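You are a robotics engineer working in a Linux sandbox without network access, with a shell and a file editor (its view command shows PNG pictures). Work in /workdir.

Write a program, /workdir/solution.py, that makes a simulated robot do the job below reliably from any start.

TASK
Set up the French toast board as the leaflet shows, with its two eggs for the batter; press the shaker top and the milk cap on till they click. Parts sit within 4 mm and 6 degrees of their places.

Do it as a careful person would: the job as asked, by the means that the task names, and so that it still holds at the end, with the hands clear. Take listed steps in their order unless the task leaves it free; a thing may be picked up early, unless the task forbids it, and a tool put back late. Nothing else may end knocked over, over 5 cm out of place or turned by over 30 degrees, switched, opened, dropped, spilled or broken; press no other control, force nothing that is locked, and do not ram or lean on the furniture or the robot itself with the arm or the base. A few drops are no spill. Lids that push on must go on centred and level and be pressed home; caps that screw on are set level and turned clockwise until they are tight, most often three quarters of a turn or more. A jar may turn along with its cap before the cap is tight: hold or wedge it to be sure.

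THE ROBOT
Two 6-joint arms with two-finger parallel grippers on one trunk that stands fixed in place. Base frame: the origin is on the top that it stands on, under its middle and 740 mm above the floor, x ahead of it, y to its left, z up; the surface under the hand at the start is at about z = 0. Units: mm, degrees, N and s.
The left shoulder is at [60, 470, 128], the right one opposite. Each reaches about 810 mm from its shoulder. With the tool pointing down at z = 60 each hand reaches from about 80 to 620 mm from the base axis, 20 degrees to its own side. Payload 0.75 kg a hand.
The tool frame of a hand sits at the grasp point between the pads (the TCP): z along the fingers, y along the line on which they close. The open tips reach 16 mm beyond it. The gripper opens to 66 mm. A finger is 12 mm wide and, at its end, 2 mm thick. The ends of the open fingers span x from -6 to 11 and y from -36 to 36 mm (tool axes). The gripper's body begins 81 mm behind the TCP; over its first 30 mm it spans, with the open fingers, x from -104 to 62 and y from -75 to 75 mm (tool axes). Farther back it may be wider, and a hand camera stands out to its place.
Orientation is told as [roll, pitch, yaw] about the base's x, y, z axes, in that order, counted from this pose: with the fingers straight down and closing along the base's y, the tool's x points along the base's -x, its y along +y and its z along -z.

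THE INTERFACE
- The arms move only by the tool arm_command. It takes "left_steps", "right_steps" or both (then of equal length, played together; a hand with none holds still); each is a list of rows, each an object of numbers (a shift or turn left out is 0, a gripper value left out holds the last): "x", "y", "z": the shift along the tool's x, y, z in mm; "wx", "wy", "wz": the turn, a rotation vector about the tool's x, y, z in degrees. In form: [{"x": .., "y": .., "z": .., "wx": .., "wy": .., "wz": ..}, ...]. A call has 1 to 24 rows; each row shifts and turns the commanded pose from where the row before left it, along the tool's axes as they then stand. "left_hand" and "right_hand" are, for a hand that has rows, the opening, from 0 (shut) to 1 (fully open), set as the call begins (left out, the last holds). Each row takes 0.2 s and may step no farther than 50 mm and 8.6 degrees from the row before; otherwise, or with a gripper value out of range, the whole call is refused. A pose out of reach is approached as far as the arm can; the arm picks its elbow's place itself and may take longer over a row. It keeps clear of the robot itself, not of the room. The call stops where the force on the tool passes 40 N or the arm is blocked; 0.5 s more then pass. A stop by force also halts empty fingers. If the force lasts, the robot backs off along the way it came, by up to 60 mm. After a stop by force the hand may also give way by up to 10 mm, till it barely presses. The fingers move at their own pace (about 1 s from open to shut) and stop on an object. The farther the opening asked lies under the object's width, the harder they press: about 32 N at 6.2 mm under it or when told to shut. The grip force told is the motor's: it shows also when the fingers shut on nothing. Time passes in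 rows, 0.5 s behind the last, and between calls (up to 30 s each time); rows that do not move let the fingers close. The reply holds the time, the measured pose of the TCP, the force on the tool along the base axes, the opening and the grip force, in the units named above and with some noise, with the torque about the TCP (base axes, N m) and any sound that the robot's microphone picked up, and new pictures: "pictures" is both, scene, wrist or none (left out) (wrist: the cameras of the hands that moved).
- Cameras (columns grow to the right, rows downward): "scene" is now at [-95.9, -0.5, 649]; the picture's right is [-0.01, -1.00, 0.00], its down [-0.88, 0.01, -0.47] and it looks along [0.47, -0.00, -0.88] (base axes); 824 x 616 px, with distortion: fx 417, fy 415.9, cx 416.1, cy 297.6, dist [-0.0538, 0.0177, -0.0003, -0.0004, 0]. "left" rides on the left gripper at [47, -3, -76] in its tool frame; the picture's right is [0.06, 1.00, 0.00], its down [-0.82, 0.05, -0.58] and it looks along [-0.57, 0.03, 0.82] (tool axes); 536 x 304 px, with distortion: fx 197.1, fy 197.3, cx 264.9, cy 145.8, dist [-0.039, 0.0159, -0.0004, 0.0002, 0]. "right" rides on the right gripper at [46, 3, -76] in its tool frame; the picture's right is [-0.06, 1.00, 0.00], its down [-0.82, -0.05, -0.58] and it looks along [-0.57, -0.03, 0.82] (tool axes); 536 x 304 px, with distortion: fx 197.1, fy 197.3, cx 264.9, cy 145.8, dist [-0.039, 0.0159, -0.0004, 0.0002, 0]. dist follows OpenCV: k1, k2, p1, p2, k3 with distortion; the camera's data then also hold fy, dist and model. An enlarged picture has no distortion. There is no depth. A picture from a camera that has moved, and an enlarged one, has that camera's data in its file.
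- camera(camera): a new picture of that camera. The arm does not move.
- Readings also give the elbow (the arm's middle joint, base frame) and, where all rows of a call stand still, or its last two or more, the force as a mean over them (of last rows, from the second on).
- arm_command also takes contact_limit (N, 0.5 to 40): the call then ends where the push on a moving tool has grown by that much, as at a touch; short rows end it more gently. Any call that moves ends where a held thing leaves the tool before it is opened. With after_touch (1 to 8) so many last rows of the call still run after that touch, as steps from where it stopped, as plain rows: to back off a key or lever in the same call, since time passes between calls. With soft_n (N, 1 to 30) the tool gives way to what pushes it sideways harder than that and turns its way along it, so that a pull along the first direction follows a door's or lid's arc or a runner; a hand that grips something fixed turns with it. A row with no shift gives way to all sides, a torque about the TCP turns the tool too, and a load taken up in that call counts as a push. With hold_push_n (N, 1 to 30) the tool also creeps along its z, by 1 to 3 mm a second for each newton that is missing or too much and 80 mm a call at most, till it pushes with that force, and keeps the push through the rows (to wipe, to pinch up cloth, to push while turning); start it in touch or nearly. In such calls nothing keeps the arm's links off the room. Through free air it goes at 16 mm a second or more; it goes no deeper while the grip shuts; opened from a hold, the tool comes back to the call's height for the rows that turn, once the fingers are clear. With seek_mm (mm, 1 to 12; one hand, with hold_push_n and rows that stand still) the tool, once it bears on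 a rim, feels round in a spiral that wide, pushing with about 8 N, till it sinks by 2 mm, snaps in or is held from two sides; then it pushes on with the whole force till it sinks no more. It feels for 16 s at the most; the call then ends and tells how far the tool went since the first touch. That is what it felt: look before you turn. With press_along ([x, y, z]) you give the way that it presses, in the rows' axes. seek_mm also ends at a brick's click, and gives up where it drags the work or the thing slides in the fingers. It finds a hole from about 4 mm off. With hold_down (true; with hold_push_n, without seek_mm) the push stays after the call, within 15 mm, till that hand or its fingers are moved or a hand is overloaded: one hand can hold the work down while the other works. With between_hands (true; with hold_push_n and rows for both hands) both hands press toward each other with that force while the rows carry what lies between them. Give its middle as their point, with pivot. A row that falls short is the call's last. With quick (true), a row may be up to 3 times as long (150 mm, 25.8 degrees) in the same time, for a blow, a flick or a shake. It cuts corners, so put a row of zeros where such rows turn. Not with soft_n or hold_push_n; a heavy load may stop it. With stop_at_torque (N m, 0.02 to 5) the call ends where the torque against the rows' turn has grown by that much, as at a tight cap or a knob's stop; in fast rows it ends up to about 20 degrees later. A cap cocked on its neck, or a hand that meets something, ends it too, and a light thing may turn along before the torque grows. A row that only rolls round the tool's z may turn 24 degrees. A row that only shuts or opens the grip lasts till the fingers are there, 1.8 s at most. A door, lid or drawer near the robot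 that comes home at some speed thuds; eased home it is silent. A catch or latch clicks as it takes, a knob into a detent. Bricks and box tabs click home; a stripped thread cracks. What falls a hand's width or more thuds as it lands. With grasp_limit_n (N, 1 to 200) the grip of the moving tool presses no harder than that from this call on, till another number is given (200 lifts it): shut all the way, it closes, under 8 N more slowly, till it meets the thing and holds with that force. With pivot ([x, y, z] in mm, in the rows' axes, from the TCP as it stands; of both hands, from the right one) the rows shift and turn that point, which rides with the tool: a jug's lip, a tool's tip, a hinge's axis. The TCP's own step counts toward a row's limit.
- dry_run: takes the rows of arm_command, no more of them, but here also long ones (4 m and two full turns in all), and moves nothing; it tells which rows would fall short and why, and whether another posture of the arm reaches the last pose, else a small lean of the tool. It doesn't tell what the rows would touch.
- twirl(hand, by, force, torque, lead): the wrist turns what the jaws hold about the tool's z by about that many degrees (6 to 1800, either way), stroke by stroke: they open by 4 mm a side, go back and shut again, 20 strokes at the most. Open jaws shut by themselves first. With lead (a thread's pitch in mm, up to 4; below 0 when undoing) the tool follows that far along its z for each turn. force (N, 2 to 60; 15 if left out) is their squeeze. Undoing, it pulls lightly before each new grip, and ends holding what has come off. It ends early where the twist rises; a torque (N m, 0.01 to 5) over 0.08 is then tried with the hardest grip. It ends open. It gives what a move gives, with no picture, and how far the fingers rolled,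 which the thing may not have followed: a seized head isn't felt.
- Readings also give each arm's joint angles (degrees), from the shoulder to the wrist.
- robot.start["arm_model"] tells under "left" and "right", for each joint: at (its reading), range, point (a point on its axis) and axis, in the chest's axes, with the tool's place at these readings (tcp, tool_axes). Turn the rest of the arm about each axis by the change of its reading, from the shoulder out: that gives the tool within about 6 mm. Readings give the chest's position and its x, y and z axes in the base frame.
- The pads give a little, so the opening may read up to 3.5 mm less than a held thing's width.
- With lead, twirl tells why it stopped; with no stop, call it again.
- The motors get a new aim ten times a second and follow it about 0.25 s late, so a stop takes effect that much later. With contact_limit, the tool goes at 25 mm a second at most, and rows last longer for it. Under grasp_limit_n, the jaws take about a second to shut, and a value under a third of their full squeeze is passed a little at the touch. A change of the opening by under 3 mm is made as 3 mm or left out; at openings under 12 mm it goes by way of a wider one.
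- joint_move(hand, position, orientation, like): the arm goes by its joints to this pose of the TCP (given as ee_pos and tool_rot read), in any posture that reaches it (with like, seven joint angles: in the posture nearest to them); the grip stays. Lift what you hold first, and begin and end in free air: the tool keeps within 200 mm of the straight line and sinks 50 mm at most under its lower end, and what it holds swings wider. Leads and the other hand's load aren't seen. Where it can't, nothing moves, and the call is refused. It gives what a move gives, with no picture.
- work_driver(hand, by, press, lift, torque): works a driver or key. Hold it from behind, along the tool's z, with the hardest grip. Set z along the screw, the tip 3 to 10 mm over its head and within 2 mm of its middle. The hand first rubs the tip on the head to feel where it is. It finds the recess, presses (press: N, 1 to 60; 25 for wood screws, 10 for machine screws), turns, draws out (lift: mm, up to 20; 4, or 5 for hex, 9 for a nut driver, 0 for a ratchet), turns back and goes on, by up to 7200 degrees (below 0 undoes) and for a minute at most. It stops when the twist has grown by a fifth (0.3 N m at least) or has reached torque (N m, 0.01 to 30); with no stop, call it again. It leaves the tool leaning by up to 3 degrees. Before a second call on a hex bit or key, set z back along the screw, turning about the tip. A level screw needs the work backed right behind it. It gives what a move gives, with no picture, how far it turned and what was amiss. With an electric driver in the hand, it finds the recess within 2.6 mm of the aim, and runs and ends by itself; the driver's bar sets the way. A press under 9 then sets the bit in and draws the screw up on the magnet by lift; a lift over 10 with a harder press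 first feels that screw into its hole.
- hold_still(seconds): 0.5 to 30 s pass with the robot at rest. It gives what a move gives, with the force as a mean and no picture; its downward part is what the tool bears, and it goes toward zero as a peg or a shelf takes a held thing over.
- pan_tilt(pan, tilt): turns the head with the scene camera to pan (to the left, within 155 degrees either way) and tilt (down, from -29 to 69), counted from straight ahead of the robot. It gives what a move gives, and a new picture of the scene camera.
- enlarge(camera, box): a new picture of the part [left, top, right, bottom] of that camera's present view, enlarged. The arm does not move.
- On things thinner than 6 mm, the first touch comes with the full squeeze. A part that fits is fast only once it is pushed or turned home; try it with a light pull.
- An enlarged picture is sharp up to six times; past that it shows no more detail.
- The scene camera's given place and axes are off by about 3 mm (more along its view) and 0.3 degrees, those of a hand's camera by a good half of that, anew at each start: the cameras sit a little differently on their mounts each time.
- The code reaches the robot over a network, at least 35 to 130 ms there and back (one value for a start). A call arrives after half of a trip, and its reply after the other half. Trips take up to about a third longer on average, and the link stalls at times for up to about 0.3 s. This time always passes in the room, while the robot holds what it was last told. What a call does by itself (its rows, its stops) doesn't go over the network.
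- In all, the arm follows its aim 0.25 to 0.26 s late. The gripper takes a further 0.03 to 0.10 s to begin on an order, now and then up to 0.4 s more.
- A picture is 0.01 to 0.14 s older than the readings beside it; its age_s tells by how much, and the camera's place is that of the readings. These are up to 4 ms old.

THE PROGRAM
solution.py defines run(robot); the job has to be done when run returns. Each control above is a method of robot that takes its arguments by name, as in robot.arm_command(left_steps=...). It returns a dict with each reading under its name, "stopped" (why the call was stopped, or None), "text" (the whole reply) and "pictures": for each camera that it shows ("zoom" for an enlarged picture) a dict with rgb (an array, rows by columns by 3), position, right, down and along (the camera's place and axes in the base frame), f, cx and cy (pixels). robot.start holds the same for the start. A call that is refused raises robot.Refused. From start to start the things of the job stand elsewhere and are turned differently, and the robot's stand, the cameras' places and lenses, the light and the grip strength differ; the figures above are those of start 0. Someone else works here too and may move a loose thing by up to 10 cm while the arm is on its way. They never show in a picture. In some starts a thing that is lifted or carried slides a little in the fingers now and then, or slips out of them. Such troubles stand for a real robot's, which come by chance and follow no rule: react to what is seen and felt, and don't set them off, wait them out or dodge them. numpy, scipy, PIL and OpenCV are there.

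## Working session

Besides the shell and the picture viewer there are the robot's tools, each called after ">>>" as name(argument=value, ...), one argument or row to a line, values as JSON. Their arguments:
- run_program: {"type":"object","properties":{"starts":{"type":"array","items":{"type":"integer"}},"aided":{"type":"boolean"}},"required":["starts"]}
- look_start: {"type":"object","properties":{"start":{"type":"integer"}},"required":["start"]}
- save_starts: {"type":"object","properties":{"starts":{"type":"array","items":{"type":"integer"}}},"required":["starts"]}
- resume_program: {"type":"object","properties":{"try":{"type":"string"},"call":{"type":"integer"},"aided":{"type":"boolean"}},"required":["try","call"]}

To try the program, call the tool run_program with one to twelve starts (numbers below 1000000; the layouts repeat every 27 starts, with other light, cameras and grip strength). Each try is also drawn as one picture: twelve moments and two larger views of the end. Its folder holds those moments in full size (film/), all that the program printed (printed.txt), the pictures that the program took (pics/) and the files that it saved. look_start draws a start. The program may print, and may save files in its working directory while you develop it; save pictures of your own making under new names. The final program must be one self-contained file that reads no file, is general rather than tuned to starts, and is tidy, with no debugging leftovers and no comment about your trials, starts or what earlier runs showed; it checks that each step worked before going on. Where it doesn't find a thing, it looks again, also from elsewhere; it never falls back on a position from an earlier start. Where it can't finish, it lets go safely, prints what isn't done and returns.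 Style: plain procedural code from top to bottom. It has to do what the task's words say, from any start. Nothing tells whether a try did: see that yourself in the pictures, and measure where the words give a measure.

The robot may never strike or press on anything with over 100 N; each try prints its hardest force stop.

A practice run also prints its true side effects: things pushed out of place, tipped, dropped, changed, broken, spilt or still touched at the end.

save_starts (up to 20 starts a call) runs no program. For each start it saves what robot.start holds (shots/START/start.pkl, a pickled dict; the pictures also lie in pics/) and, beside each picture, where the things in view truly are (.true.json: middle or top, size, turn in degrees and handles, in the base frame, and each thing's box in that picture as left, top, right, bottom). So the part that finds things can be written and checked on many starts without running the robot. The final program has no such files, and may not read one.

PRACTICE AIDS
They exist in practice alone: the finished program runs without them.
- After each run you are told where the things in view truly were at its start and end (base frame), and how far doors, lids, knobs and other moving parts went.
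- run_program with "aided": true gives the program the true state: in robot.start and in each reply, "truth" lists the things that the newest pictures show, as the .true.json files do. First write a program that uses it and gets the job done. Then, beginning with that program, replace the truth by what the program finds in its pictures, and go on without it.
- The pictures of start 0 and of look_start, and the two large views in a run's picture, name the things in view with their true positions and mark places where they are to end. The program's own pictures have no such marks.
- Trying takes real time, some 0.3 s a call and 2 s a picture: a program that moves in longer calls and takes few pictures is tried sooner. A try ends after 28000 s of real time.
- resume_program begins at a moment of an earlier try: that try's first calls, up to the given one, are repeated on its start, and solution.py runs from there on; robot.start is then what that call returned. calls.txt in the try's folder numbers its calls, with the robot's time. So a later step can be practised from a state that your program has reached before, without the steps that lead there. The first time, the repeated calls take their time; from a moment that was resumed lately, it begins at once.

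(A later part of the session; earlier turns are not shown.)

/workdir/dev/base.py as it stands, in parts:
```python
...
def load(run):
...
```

```bash
cd /workdir/runs/012_start9; ls | head -80; wc -l debug.txt; grep -n -v "    go " debug.txt | sed -n 1,200p | cut -c1-230
```

```text
calls.txt
debug.txt
film
film.png
log.pkl
o0007_fit.jpg
o0008_fit.jpg
o0009_fit.jpg
o0010_fit.jpg
o0011_fit.jpg
o0012_fit.jpg
o0013_fit.jpg
o0014_fit.jpg
o0015_fit.jpg
o0016_fit.jpg
o0017_fit.jpg
o0018_fit.jpg
o0019_fit.jpg
o0022_cal.jpg
o0026_cal.jpg
o0030_cal.jpg
o0034_cal.jpg
o0038_cal.jpg
o0042_cal.jpg
o0047_cal.jpg
o0047_fit.jpg
o0051_cal.jpg
o0051_fit.jpg
o0058_cal.jpg
o0058_fit.jpg
o0063_cal.jpg
o0063_fit.jpg
o0082_fit.jpg
o0086_cal.jpg
o0086_fit.jpg
o0090_cal.jpg
o0090_fit.jpg
o0102_cal.jpg
o0102_fit.jpg
o0107_cal.jpg
o0107_fit.jpg
o0126_fit.jpg
o0130_cal.jpg
o0130_fit.jpg
o0134_cal.jpg
o0134_fit.jpg
o0141_cal.jpg
o0141_fit.jpg
o0146_cal.jpg
o0146_fit.jpg
o0165_fit.jpg
o0169_cal.jpg
o0169_fit.jpg
o0173_cal.jpg
o0173_fit.jpg
o0180_cal.jpg
o0180_fit.jpg
o0185_cal.jpg
o0185_fit.jpg
o0204_fit.jpg
o0208_cal.jpg
o0208_fit.jpg
o0215_fit.jpg
o0219_cal.jpg
o0219_fit.jpg
o0226_fit.jpg
o0230_cal.jpg
o0230_fit.jpg
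o0234_cal.jpg
o0234_fit.jpg
o0241_cal.jpg
o0241_fit.jpg
o0246_cal.jpg
o0246_fit.jpg
o0276_fit.jpg
o0277_fit.jpg
o0278_fit.jpg
o0279_fit.jpg
pics
printed.txt
231 debug.txt
1:[7]   refine board 1 OK share 0.98 n 887 d [ 4.16 -3.26 -1.46  0.09  0.07 -1.44] [348.12 -11.21  -1.46] yaw -94.4 tilt 0.1 | est-true [ 6.17 -1.27 -1.46] yaw -94.0 tilt 0 z [0.0, 72.0]
2:[8]   refine tray 1 OK share 0.85 n 173 d [2.03 0.14 0.02 0.   0.   0.63] [378.03 332.14   0.02] yaw 84.6 tilt 0.0 | est-true [-0.97 -7.86 -1.98] yaw -95.0 tilt 0 z [0.0, 16.0]
3:[9]   refine tray 1 OK share 0.76 n 173 d [-1.6  -1.31 -0.02  0.   -0.01  0.57] [374.4  330.69   4.  ] yaw 84.6 tilt 0.0 | est-true [-4.6  -9.31  2.  ] yaw -95.0 tilt 0 z [0.0, 16.0]
4:[10]   refine tub 1 OK share 0.75 n 542 d [-0.17  0.18 -0.53 -0.12  0.17  0.2 ] [468.73 328.11   7.48] yaw 85.4 tilt 0.2 | est-true [ 2.84 -3.81  3.98] yaw -95.0 tilt 0 z [4.0, 81.0]
5:[11]   refine tub 1 OK share 0.66 n 545 d [ 1.18 -0.58  0.07 -0.04  0.07 -3.34] [ 455.13 -350.6     0.07] yaw 87.9 tilt 0.1 | est-true [ 8.18 -5.58 -3.43] yaw -90.0 tilt 0 z [4.0, 81.0]
6:[12]   refine vanilla 1 OK share 0.72 n 244 d [-1.7   1.71  0.03  0.07  0.01 -0.2 ] [ 335.28 -423.19    0.03] yaw 89.8 tilt 0.1 | est-true [ 7.29 -5.24 -4.47] yaw -90.0 tilt 0 z [4.0, 93.0]
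7:[13]   refine cap 1 OK share 0.95 n 222 d [ 1.48 -1.45 -0.01  0.02  0.01  1.  ] [  80.48 -303.44   -0.01] yaw 1.0 tilt 0.0 | est-true [ 4.48 -1.44  0.19] yaw 109.0 tilt 0 z [0.0, 13.0]
8:[14]   refine shaker 1 OK share 0.71 n 426 d [-1.07  1.42  0.11  0.08  0.06 -0.35] [ 335.85 -354.48    0.11] yaw -0.4 tilt 0.1 | est-true [ 6.89 -4.54 -4.39] yaw -90.0 tilt 0 z [4.0, 83.0]
9:[15]   refine milk 1 OK share 0.65 n 344 d [-3.52  1.17  0.07  0.03  0.05 -7.31] [ 336.41 -279.78    0.07] yaw 112.7 tilt 0.1 | est-true [ 7.45 -3.81 -3.93] yaw -90.0 tilt 0 z [4.0, 114.0]
10:[16]   refine egg 1 OK share 0.99 n 104 d [-1.58 -0.56 -0.14  0.01 -0.02  0.11] [353.43 294.45   7.85] yaw 0.1 tilt 0.0 | est-true [ 3.42 -3.56  3.85] yaw -95.0 tilt 0 z [4.0, 60.0]
11:[17]   refine egg 1 OK share 0.97 n 105 d [-2.21 -1.6  -0.15  0.01 -0.02  0.35] [361.8  383.41   7.85] yaw 0.3 tilt 0.0 | est-true [ 3.79 -3.59  3.85] yaw -95.0 tilt 0 z [4.0, 60.0]
12:[18]   refine fork 1 OK share 0.67 n 418 d [ 1.62 -1.11  0.04  0.04  0.   -2.27] [291.71 437.71  15.36] yaw 90.6 tilt 90.0 | est-true [ 8.7   1.07 -2.7 ] yaw 175.0 tilt 90 z [9.0, 28.0]
13:[19]   refine top 1 OK share 0.85 n 180 d [ 0.18 -2.09  0.14 -0.04 -0.05 -0.53] [ 259.19 -265.1     0.14] yaw -0.5 tilt 0.1 | est-true [ 6.18 -3.1  -3.66] yaw -129.0 tilt 0 z [4.0, 21.0]
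14:[22]   cal left share 0.87 n 393 d [-1.85  3.81 -1.34  1.26 -0.75  0.83] off [-0.39  0.02 -0.2   1.46 -0.51 -1.17]
15:[26]   cal left share 0.87 n 433 d [-3.43 -4.11  0.37 -0.55 -0.81 -0.09] off [-0.84 -0.26  0.23  2.41 -0.25 -1.88]
16:[30]   cal left share 0.90 n 394 d [-1.03  1.04 -0.77  0.21  0.01  0.06] off [-0.83 -0.24  0.08  2.56 -0.18 -1.94]
17:[34]   cal right share 0.86 n 353 d [-5.15  3.27 -2.33 -0.33  0.07  0.82] off [-0.66 -0.19 -0.11  0.09 -0.01  0.12]
18:[38]   cal right share 0.81 n 377 d [-0.4  -0.73  0.91  0.21  0.09  0.05] off [-0.38 -0.14 -0.1  -0.12 -0.18  0.44]
19:[42]   cal right share 0.88 n 460 d [ 0.3  -0.06 -0.34 -0.16 -0.03 -0.05] off [-0.29 -0.17 -0.11 -0.13 -0.26  0.53]
20:[43] PLAN tub left tilt 14 q [ 28.   6. 116. -12.  47. -51.] -> [ 61.  27.  83. -16.  65. -19.] 0.4s total 76s pics 24
21:[44]   fingers (32,) gap 32.0 force 0.0
22:[47]   cal left share 0.50 n 172 d [-0.56  0.01  0.34 -0.01  0.05  0.02] off [-0.74 -0.22  0.05  2.53 -0.18 -1.85]
23:[47]   refine tub 1 OK share 0.95 n 153 d [ 2.71  2.52 -0.85  0.    0.1   1.51] [471.38 330.63   6.64] yaw 86.9 tilt 0.3 | est-true [ 5.56 -1.29  3.14] yaw -95.0 tilt 0 z [4.0, 81.0]
26:[51]   cal left share 0.38 n 52 d [ 0.11  0.02  0.08 -0.01 -0.01  0.01] off [-0.74 -0.22  0.05  2.53 -0.18 -1.85]
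27:[51]   refine tub 1 OK share 0.89 n 166 d [ 0.24  0.42  0.01  0.02  0.03 -0.86] [471.6  331.07   6.65] yaw 86.0 tilt 0.3 | est-true [ 5.8  -0.87  3.15] yaw -95.0 tilt 0 z [4.0, 81.0]
29:[53]   fingers (0, 200) gap 1.2 force 33.2
32:[58]   cal left share 0.83 n 119 d [-0.19 -0.24  0.55 -0.06 -0.03 -0.04] off [-0.76 -0.16  0.05  2.53 -0.16 -1.85]
33:[58]   refine tub 2 OK share 0.74 n 307 d [-0.55 -1.13 -2.3  -0.92 -0.15  0.7 ] [399.93  80.5   59.62] yaw 86.8 tilt 0.9 | est-true [ 5.09 -0.91  1.11] yaw -95.0 tilt 2 z [55.0, 138.0]
36:[63]   cal left share 0.83 n 115 d [ 0.09 -0.02  0.12 -0.   -0.01  0.01] off [-0.76 -0.15  0.05  2.54 -0.17 -1.85]
37:[63]   refine tub 2 OK share 0.89 n 265 d [-0.69 -1.54  0.75 -1.5  -0.33  0.41] [398.8   76.53  42.03] yaw 85.6 tilt 1.4 | est-true [ 4.51 -2.56  1.52] yaw -96.0 tilt 1 z [39.0, 119.0]
53:[79]   fingers (32,) gap 32.0 force 0.0
55:[82]   refine tub 1 OK share 0.84 n 503 d [-0.3  -0.24  0.01 -0.74  0.11 -1.76] [399.96  79.33  16.01] yaw 83.8 tilt 0.7 | est-true [ 5.04 -2.17  0.51] yaw -96.0 tilt 0 z [16.0, 93.0]
56:[82] PLAN tub right tilt 15 q [ 15.   0. 125.   0.  41. -92.] -> [ 55.  13. 104. -12.  53. -42.] 0.4s total 115s pics 31
57:[83]   fingers (32,) gap 32.0 force 0.0
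58:[86]   cal right share 0.65 n 248 d [-4.06  2.33 -0.43  0.09  0.2  -0.15] off [ 0.02  0.33 -0.84 -0.29 -0.12  0.78]
59:[86]   refine tub 1 OK share 0.76 n 170 d [ 0.27  2.07  0.45 -0.06 -0.02  3.06] [ 455.42 -348.57    0.52] yaw 91.0 tilt 0.1 | est-true [ 8.45 -3.5  -2.98] yaw -90.0 tilt 0 z [4.0, 81.0]
62:[90]   cal right share 0.52 n 143 d [-0.84  0.14 -0.08  0.    0.06 -0.05] off [ 0.02  0.35 -0.94 -0.32 -0.09  0.74]
63:[90]   refine tub 1 OK share 0.68 n 184 d [ 0.46 -1.55  0.62 -0.11  0.01  2.47] [ 455.88 -350.19    1.14] yaw 93.4 tilt 0.2 | est-true [ 8.91 -5.04 -2.36] yaw -90.0 tilt 0 z [4.0, 81.0]
70:[97]   fingers (0, 200) gap 1.2 force 33.7
73:[102]   cal right share 0.90 n 168 d [ 1.43 -0.46  0.43 -0.03 -0.21  0.03] off [ 0.09  0.55 -1.17 -0.14  0.02  0.78]
74:[102]   refine tub 2 OK share 0.72 n 353 d [-0.67 -1.74  3.99  2.52  1.   -6.55] [ 381.95 -111.04   87.41] yaw 79.1 tilt 2.9 | est-true [ 3.9  -0.76  0.86] yaw -103.0 tilt 2 z [84.0, 165.0]
77:[107]   cal right share 0.85 n 145 d [-0.29  0.24  0.07  0.09 -0.03  0.02] off [ 0.06  0.58 -1.19 -0.15  0.09  0.76]
78:[107]   refine tub 2 OK share 0.78 n 374 d [-0.66  0.03  0.61 -1.19  0.4  -1.75] [ 383.91 -110.68   41.91] yaw 84.2 tilt 1.6 | est-true [ 3.22 -1.67  1.4 ] yaw -96.0 tilt 2 z [38.0, 120.0]
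94:[123]   fingers (32,) gap 32.4 force 0.2
96:[126]   refine tub 1 OK share 0.77 n 511 d [-0.07  0.28 -0.03 -0.53  0.84 -0.68] [ 385.06 -109.45   15.98] yaw 84.9 tilt 1.0 | est-true [ 4.62 -1.09  0.47] yaw -94.0 tilt 0 z [16.0, 93.0]
97:[126] PLAN egg left tilt 0 q [ 32.   7. 119.  -3.  54. -12.] -> [ 54.  14. 107.  -3.  59.   6.] 0.7s total 160s pics 38
98:[127]   fingers (64,) gap 64.0 force 0.0
99:[130]   cal left share 0.58 n 158 d [-0.16 -0.61  0.52 -0.06  0.03 -0.  ] off [-0.76 -0.13  0.07  2.45 -0.22 -1.81]
100:[130]   refine egg 1 OK share 0.77 n 52 d [ 1.44  1.87 -0.22  0.   -0.01  0.02] [354.87 296.32   7.63] yaw 0.1 tilt 0.0 | est-true [ 4.86 -1.69  3.63] yaw -95.0 tilt 0 z [4.0, 60.0]
103:[134]   cal left share 0.42 n 104 d [-0.46 -0.02  0.18 -0.02 -0.01  0.02] off [-0.76 -0.13  0.07  2.45 -0.22 -1.81]
104:[134]   refine egg 1 OK share 1.00 n 73 d [ 0.03  0.07 -1.52 -0.02 -0.02 -0.15] [354.91 296.38   6.11] yaw -0.0 tilt 0.1 | est-true [ 4.89 -1.62  2.11] yaw -95.0 tilt 0 z [4.0, 60.0]
106:[136]   fingers (0, 9) gap 41.3 force 9.2
109:[141]   cal left share 0.83 n 186 d [ 0.2   0.06 -0.01  0.04 -0.01  0.02] off [-0.75 -0.13  0.06  2.48 -0.23 -1.83]
110:[141]   refine egg 2 OK share 0.99 n 110 d [ 0.16  0.27  0.53 -0.12  0.02 -0.  ] [294.84 158.58  67.47] yaw -4.0 tilt 0.8 | est-true [ 5.48 -1.24  1.47] yaw -99.0 tilt 1 z [66.0, 123.0]
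113:[146]   cal left share 0.84 n 176 d [-0.06 -0.15  0.16 -0.    0.    0.01] off [-0.76 -0.13  0.07  2.47 -0.25 -1.85]
114:[146]   refine egg 2 OK share 0.99 n 109 d [-0.11 -0.15 -0.13  0.07  0.03 -0.  ] [293.47 158.54  42.06] yaw -4.2 tilt 0.1 | est-true [ 5.47 -1.52  1.06] yaw -99.0 tilt 0 z [41.0, 97.0]
130:[162]   fingers (64,) gap 64.4 force 0.1
132:[165]   refine egg 1 OK share 1.00 n 82 d [ 1.14  0.1   0.04 -0.05  0.17  0.03] [294.14 158.63  16.04] yaw -4.4 tilt 0.2 | est-true [ 6.22 -1.35  0.04] yaw -97.0 tilt 0 z [16.0, 72.0]
133:[165] PLAN egg left tilt 15 q [ 27.   2. 127. -22.  52. -79.] -> [ 67.  25.  91. -18.  70. -65.] 0.8s total 200s pics 45
134:[166]   fingers (64,) gap 64.4 force 0.1
135:[169]   cal left share 0.60 n 223 d [ 0.8   0.54  0.18  0.04 -0.09 -0.  ] off [-0.77 -0.15  0.17  2.54 -0.27 -1.89]
136:[169]   refine egg 1 OK share 0.78 n 49 d [ 0.53  1.19 -0.21 -0.    0.   -0.02] [362.33 384.61   7.64] yaw 0.3 tilt 0.0 | est-true [ 4.32 -2.4   3.64] yaw -95.0 tilt 0 z [4.0, 60.0]
139:[173]   cal left share 0.58 n 165 d [-0.07  0.08  0.07  0.    0.01  0.02] off [-0.77 -0.15  0.17  2.54 -0.28 -1.91]
140:[173]   refine egg 1 OK share 1.00 n 69 d [ 0.34  0.33 -1.47 -0.01  0.01  0.05] [362.66 384.93   6.17] yaw 0.4 tilt 0.0 | est-true [ 4.65 -2.07  2.17] yaw -95.0 tilt 0 z [4.0, 60.0]
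142:[175]   fingers (0, 9) gap 42.1 force 5.6
145:[180]   cal left share 0.83 n 326 d [-0.4  -0.62 -1.25  0.01  0.13  0.05] off [-0.72 -0.37  0.28  2.45 -0.21 -1.91]
146:[180]   refine egg 2 OK share 0.83 n 102 d [ 0.67 -0.99  1.64  0.47  0.2   0.  ] [287.5   94.16 128.65] yaw -19.1 tilt 0.6 | est-true [ 4.68 -2.09  1.65] yaw -115.0 tilt 1 z [127.0, 184.0]
149:[185]   cal left share 0.74 n 231 d [ 0.03 -0.33  0.92 -0.13  0.05  0.1 ] off [-0.7  -0.3   0.34  2.36 -0.24 -1.94]
150:[185]   refine egg 2 OK share 0.97 n 93 d [ 0.    0.09 -0.24  0.55 -0.12  0.  ] [288.41  95.12  39.74] yaw -19.6 tilt 0.7 | est-true [ 5.28 -1.18  0.74] yaw -115.0 tilt 0 z [39.0, 95.0]
166:[201]   fingers (64,) gap 64.0 force 0.0
168:[204]   refine egg 1 OK share 1.00 n 84 d [ 0.76 -0.14  0.04 -0.06  0.23 -0.  ] [288.7   93.58  16.04] yaw -19.4 tilt 0.2 | est-true [ 5.81 -1.39  0.04] yaw -115.0 tilt 0 z [16.0, 72.0]
169:[204] PLAN milk right tilt 15 q [ 27.  -1. 116.  17.  65. -93.] -> [ 64.  28.  71.   6.  68. -24.] 0.7s total 244s pics 52
170:[205]   fingers (55,) gap 55.4 force 0.1
171:[208]   cal right share 0.73 n 382 d [ 0.58 -0.47  0.01 -0.02 -0.28  0.03] off [ 0.04  0.62 -1.19 -0.05  0.26  0.79]
172:[208]   refine milk 1 FAIL share 0.43 n 118 d [-3.4   4.23  0.58 -0.03  0.02  0.04] [ 336.41 -279.78    0.07]
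173:[209]   fingers (55,) gap 55.4 force 0.0
175:[215]   refine milk 1 OK share 0.74 n 341 d [-0.49  1.12  0.13  0.06  0.1  -1.56] [ 336.36 -279.79    0.13] yaw 73.4 tilt 0.1 | est-true [ 7.45 -3.85 -3.87] yaw -90.0 tilt 0 z [4.0, 114.0]
176:[215] PLAN milk right tilt 15 q [ 28.  -5. 120.  15.  58. -69.] -> [ 63.  29.  69.  10.  71. -41.] 0.7s total 259s pics 57
177:[216]   fingers (55,) gap 55.4 force 0.0
178:[219]   cal right share 0.80 n 382 d [ 0.34 -0.17  0.67  0.04 -0.13  0.03] off [ 0.05  0.65 -1.12 -0.02  0.28  0.83]
179:[219]   refine milk 1 FAIL share 0.48 n 120 d [-0.7   4.38  0.29  0.02  0.03  0.18] [ 336.36 -279.79    0.13]
180:[220]   fingers (55,) gap 55.4 force 0.0
182:[226]   refine milk 1 OK share 0.72 n 341 d [-0.5   1.11  0.13  0.06  0.09 -1.57] [ 336.36 -279.79    0.13] yaw 73.4 tilt 0.1 | est-true [ 7.45 -3.85 -3.87] yaw -90.0 tilt 0 z [4.0, 114.0]
183:[226] PLAN cap right tilt 15 q [ 89.  -7. 145.  -5.  57. -14.] -> [ 45.   1. 109. -15.  76. -68.] 0.4s total 273s pics 62
184:[227]   fingers (61,) gap 61.2 force 0.1
185:[230]   cal right share 0.55 n 11 d [-0.    0.09  0.04  0.01 -0.    0.01] off [ 0.05  0.65 -1.12 -0.02  0.28  0.83]
186:[230]   refine cap 1 OK share 1.00 n 87 d [-2.51 -0.13  0.06  0.    0.    0.02] [  77.97 -303.58    0.05] yaw 1.0 tilt 0.0 | est-true [ 1.97 -1.58  0.25] yaw 109.0 tilt 0 z [0.0, 13.0]
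189:[234]   cal right share 0.00 n 0 d None off [ 0.05  0.65 -1.12 -0.02  0.28  0.83]
190:[234]   refine cap 1 OK share 1.00 n 125 d [-0.19  0.1  -0.64 -0.    0.    0.02] [  77.78 -303.48   -0.59] yaw 1.0 tilt 0.0 | est-true [ 1.78 -1.48 -0.39] yaw 109.0 tilt 0 z [0.0, 13.0]
192:[236]   fingers (0, 200) gap 40.6 force 33.7
195:[241]   cal right share 0.70 n 255 d [-0.29 -0.6  -0.69 -0.12  0.07  0.02] off [ 0.06  0.61 -1.17 -0.02  0.25  0.87]
196:[241]   refine cap 2 OK share 0.93 n 239 d [-0.8   0.13  0.28 -0.79  0.12  0.  ] [ 333.51 -278.51  166.77] yaw 9.7 tilt 1.0 | est-true [ 4.5  -2.41 -0.03] yaw 118.0 tilt 0 z [166.0, 179.0]
199:[246]   cal right share 0.72 n 243 d [-0.04 -0.07 -0.12 -0.01 -0.   -0.01] off [ 0.06  0.61 -1.18 -0.01  0.25  0.86]
200:[246]   refine cap 2 OK share 0.96 n 212 d [-0.49  0.01  0.21  0.57 -0.04  0.  ] [ 336.39 -279.82  138.15] yaw 10.7 tilt 0.8 | est-true [ 4.37 -1.9   0.34] yaw 119.0 tilt 1 z [137.0, 151.0]
217:[263] SOUND heard snap
224:[269] STOPPED stopped in row 1 (right hand): the force on the tool passed its limit at 40 N (the readings are from after the stop); the commanded pose is now the measured one
225:[270]   fingers (61,) gap 61.2 force 0.0
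227:[276]   refine cap 1 FAIL share 0.31 n 137 d [-4.91  4.08 -0.09 -0.   -0.    0.16] [ 577. -125.    0.]
228:[277]   refine cap 1 FAIL share 0.31 n 135 d [-2.28  9.14 -0.07  0.    0.   -0.22] [ 586. -131.    0.]
229:[278]   refine cap 1 FAIL share 0.37 n 83 d [ -2.53 -16.32   0.09  -0.    -0.01  -0.19] [ 421. -311.    0.]
230:[279]   refine cap 1 FAIL share 0.40 n 85 d [-10.87  -7.98  -0.08  -0.     0.     0.16] [ 430. -320.    0.]
231:[279] END 327s pics 75
```

View /workdir/runs/012_start9/film.png

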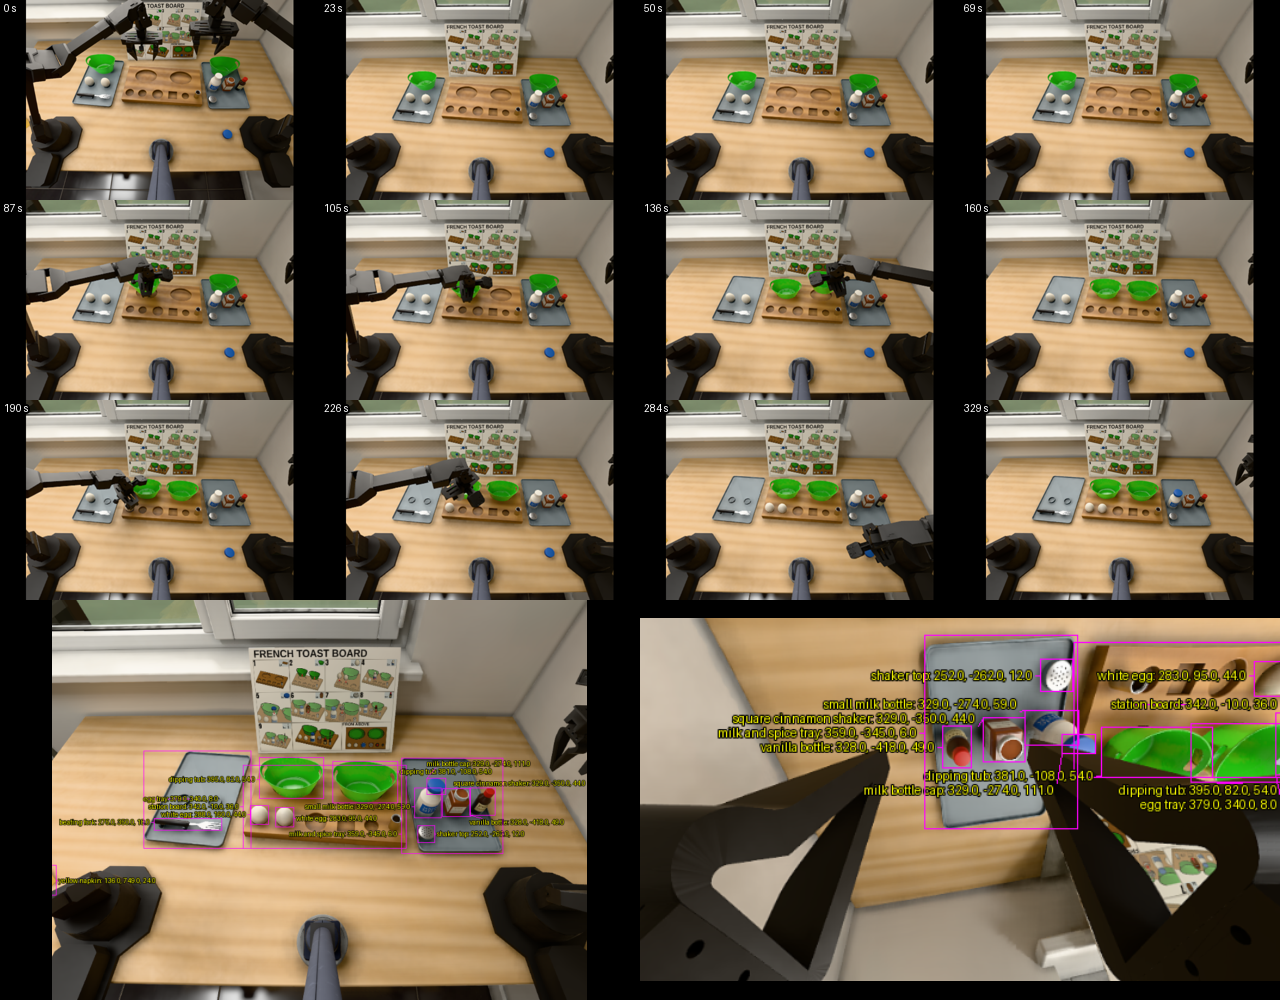

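```bash
cd /workdir/runs/012_start9; sed -n '114,131p;200,226p' debug.txt | cut -c1-200; python - <<'E'
import pickle
f=open('log.pkl','rb')
L=[]
while True:
    try: L.append(pickle.load(f))
    except EOFError: break
for n,name,kw,q in L:
    if n in (263,269): print(n,name,kw); print(q['text']); print({k:v for k,v in q.items() if k not in('text','truth')}.keys())
E
```

```text
[146]   refine egg 2 OK share 0.99 n 109 d [-0.11 -0.15 -0.13  0.07  0.03 -0.  ] [293.47 158.54  42.06] yaw -4.2 tilt 0.1 | est-true [ 5.47 -1.52  1.06] yaw -99.0 tilt 0 z [41.0, 97.0]
[147]     go 1 part-goal [-0.83  0.28 23.09  0.14  0.26 -0.26] F [-0.2  0.2  0.9] gap 41.3
[148]     go 1 part-goal [-0.15  0.11 21.57  0.15  0.13  0.16] F [ 0.4 -0.6  0.7] gap 41.3
[149]     go 1 part-goal [ 0.68  0.06 19.15 -0.01 -0.17 -0.32] F [ 0.3 -1.5  0.1] gap 41.3
[150]     go 1 part-goal [-0.08 -0.25 17.28  0.02  0.12  0.09] F [-0.5  0.   0.6] gap 41.3
[151]     go 1 part-goal [-0.13  0.61 15.97  0.09  0.04  0.1 ] F [0.2 0.1 1.5] gap 41.3
[152]     go 1 part-goal [-0.25  0.13 13.18 -0.27 -0.16  0.14] F [ 0.6 -0.7  0.2] gap 41.3
[153]     go 1 part-goal [-0.8   0.77 10.79  0.18  0.24  0.13] F [-1.7  2.4 -0.7] gap 41.3
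[154]     go 1 part-goal [ 0.44 -1.86  9.25 -0.2  -0.39 -0.24] F [ 0.6 -1.4  1.7] gap 41.3
[155]     go 1 part-goal [-0.83 -1.32  6.4  -0.26 -0.05 -0.32] F [-0.4 -0.8  0.5] gap 41.3
[156]     go 1 part-goal [-0.2   1.31  2.7   0.34  0.35  0.27] F [ 0.5 -2.7  0.6] gap 41.3
[157]     go 1 part-goal [ 0.81  0.79  0.58  0.04 -0.08  0.1 ] F [ 0.7 -1.   3.9] gap 41.3
[158]     go 1 part-goal [ 0.9   0.51  0.46  0.04 -0.22  0.01] F [0.8 1.3 5.5] gap 41.3
[159]     go 1 part-goal [ 0.77  0.46  0.48 -0.03 -0.15  0.01] F [0.7 2.2 8.1] gap 41.3
[160]     go 1 part-goal [ 1.03 -0.37 -0.32 -0.1  -0.21  0.02] F [1.1 3.  8.7] gap 41.3
[161]     go 1 part-goal [ 0.93 -0.46 -0.42 -0.1  -0.21  0.02] F [-1.   2.8  4.7] gap 41.3
[162]   fingers (64,) gap 64.4 force 0.1
[163]     go 9 miss [-1.62 -1.9  -4.6  -0.15  0.6  -0.7 ] F [ 0.5  0.8 -1.9]
[246]   refine cap 2 OK share 0.96 n 212 d [-0.49  0.01  0.21  0.57 -0.04  0.  ] [ 336.39 -279.82  138.15] yaw 10.7 tilt 0.8 | est-true [ 4.37 -1.9   0.34] yaw 119.0 tilt 1 z [137.0, 151.0]
[247]     go 1 part-goal [ 0.14 -1.43 18.95 -0.53  0.32 -0.06] F [-2.  -2.6 -1. ] gap 40.6
[248]     go 1 part-goal [ 1.43  0.86 17.02 -0.   -0.28 -0.15] F [3.5 2.  0.4] gap 40.6
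[249]     go 1 part-goal [-0.66 -0.13 15.42 -0.    0.16  0.35] F [3.3 3.6 0.2] gap 40.6
[250]     go 1 part-goal [-0.14 -0.35 12.91  0.22 -0.27 -0.22] F [0.2 0.4 0.7] gap 40.6
[251]     go 1 part-goal [ 0.05  0.03 12.01  0.13 -0.1   0.33] F [-1.2 -0.5  0.1] gap 40.6
[252]     go 1 part-goal [-0.37 -0.45  9.49 -0.13  0.2  -0.08] F [-0.3  0.   0.5] gap 40.6
[253]     go 1 part-goal [ 0.26  0.07  8.27 -0.09  0.11 -0.25] F [-0.3 -0.4  1.2] gap 40.6
[254]     go 1 part-goal [-0.25  0.36  4.66  0.09 -0.02  0.2 ] F [2.8 2.5 0. ] gap 40.6
[255]     go 1 part-goal [-0.05  0.3   2.55 -0.14 -0.02  0.08] F [0.4 1.  1.9] gap 40.6
[256]     go 1 part-goal [ 0.5   0.47  0.53  0.09 -0.23 -0.45] F [0.  0.1 1.9] gap 40.6
[257]     go 1 part-goal [-0.32  0.32 -1.89  0.17  0.03  0.2 ] F [-0.8  1.   0.8] gap 40.6
[258]     go 1 part-goal [-0.5   0.05 -2.8  -0.05  0.24  0.13] F [-1.7  1.1  4.2] gap 40.6
[259]     go 1 part-goal [-0.28  0.6  -3.41  0.09  0.2   0.05] F [-1.3  0.3  4.5] gap 40.6
[260]     go 1 part-goal [-0.05 -1.27 -7.91 -0.18 -0.15 -0.1 ] F [-0.3  1.7  1.7] gap 40.6
[261]     go 1 part-goal [ -1.62   0.59 -10.06   0.27   0.29  -0.54] F [0.9 1.9 8.2] gap 40.6
[262]     go 1 part-goal [ -2.13   1.46 -10.28   0.8    0.34  -0.69] F [ 2.1  1.2 10.9] gap 40.6
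[263] SOUND heard snap
[263]     go 1 part-goal [ -2.8    2.1  -11.31   1.25   0.56  -0.79] F [ 3.7 -1.  18.5] gap 40.6
[264]     go 1 part-goal [ -4.07   3.69 -12.56   1.84   0.95  -1.6 ] F [ 2.9 -2.3 19.9] gap 40.6
[265]     go 1 part-goal [ -5.89   5.85 -15.52   2.31   1.61  -1.89] F [ 3.  -1.6 20.1] gap 40.6
[266]     go 1 part-goal [-10.46   9.01 -24.84   2.92   3.1   -2.32] F [ 4.8 -0.9 18.8] gap 37.8
[267]     go 1 part-goal [ -8.35  11.46 -26.48   4.31   2.09  -3.18] F [ 8.4  0.1 23.9] gap 37.1
[268]     go 1 part-goal [ -8.42  11.15 -26.79   4.63   2.33  -3.49] F [ 8.2 -2.4 38.2] gap 37.1
[269] STOPPED stopped in row 1 (right hand): the force on the tool passed its limit at 40 N (the readings are from after the stop); the commanded pose is now the measured one
[270]   fingers (61,) gap 61.2 force 0.0
[271]     go 9 miss [-9.4   9.85 -5.34  0.05  1.11  2.24] F [-0.3  0.9 -2.1]
263 arm_command {'right_steps': [{'x': -7.385863311163007, 'y': 3.590233885948038, 'z': 7.447958594087048, 'wx': -1.6966023984798029, 'wy': -0.5031624162696922, 'wz': -0.4399399335851293}]}
time: 317.5
left_ee_pos: [186.9, 563.7, 265.5]
left_tool_rot: [2.6, 0.6, 2.1]
left_wrist_force: [0.2, -0.4, 0.4]
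left_wrist_torque: [-0.03, 0.0, -0.04]
left_finger_gap: 64.0
left_grasp_force: 0.0
left_joint angles: [-33.1, -38.1, 0.0, 115.8, -2.7, 101.6, -31.6]
left_elbow: [-56.1, 393.9, 401.0]
right_ee_pos: [326.9, -272.0, 121.5]
right_tool_rot: [0.6, 13.5, 116.0]
right_wrist_force: [3.7, -1.0, 18.5]
right_wrist_torque: [-0.06, -0.24, -0.04]
right_finger_gap: 40.6
right_grasp_force: 33.1
right_joint angles: [44.1, 1.4, 0.0, 110.2, -13.2, 73.6, -67.5]
right_elbow: [108.1, -423.1, 426.1]
right joints allow a turn about the tool's z of: [240.0, -100.0]
chest position: [-0.2, 0.1, 127.8]
chest axes: [[1.0, 0.0, 0.0002], [0.0, 1.0, -0.0002], [-0.0002, 0.0002, 1.0]]
head pan, tilt: [0.0, 54.0]
heard: snap
dict_keys(['stopped', 'time', 'left_ee_pos', 'left_tool_rot', 'left_wrist_force', 'left_wrist_torque', 'left_finger_gap', 'left_grasp_force', 'left_joint angles', 'left_elbow', 'right_ee_pos', 'right_tool_rot', 'right_wrist_force', 'right_wrist_torque', 'right_finger_gap', 'right_grasp_force', 'right_joint angles', 'right_elbow', "right joints allow a turn about the tool's z of", 'chest position', 'chest axes', 'head pan, tilt', 'heard', 'pictures'])
269 arm_command {'right_steps': [{'x': -3.383654360015896, 'y': 2.3631042110026783, 'z': 3.150962410867301, 'wx': -0.7925873431204189, 'wy': -0.8250254655821545, 'wz': 0.3474833503730481}]}
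time: 321.9
left_ee_pos: [186.8, 563.7, 265.6]
left_tool_rot: [2.6, 0.6, 2.2]
left_wrist_force: [-0.4, 0.7, 0.1]
left_wrist_torque: [0.02, -0.02, -0.02]
left_finger_gap: 64.0
left_grasp_force: 0.0
left_joint angles: [-33.1, -38.1, 0.0, 115.8, -2.7, 101.6, -31.6]
left_elbow: [-56.1, 393.9, 401.0]
right_ee_pos: [321.9, -264.1, 106.6]
right_tool_rot: [0.8, 9.8, 113.3]
right_wrist_force: [0.1, 0.2, 3.1]
right_wrist_torque: [0.14, 0.1, 0.02]
right_finger_gap: 37.1
right_grasp_force: 32.5
right_joint angles: [43.5, 2.3, 0.0, 111.6, -9.5, 70.4, -66.3]
right_elbow: [111.9, -421.1, 425.1]
right joints allow a turn about the tool's z of: [240.0, -100.0]
chest position: [-0.2, 0.1, 127.8]
chest axes: [[1.0, 0.0, 0.0], [0.0, 1.0, 0.0], [0.0, 0.0, 1.0]]
head pan, tilt: [0.0, 54.0]
stops so far: 1, the hardest at 40 N
stopped in row 1 (right hand): the force on the tool passed its limit at 40 N (the readings are from after the stop); the commanded pose is now the measured one
dict_keys(['stopped', 'time', 'left_ee_pos', 'left_tool_rot', 'left_wrist_force', 'left_wrist_torque', 'left_finger_gap', 'left_grasp_force', 'left_joint angles', 'left_elbow', 'right_ee_pos', 'right_tool_rot', 'right_wrist_force', 'right_wrist_torque', 'right_finger_gap', 'right_grasp_force', 'right_joint angles', 'right_elbow', "right joints allow a turn about the tool's z of", 'chest position', 'chest axes', 'head pan, tilt', 'stops so far', 'stopped in row 1 (right hand)', 'pictures'])
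```

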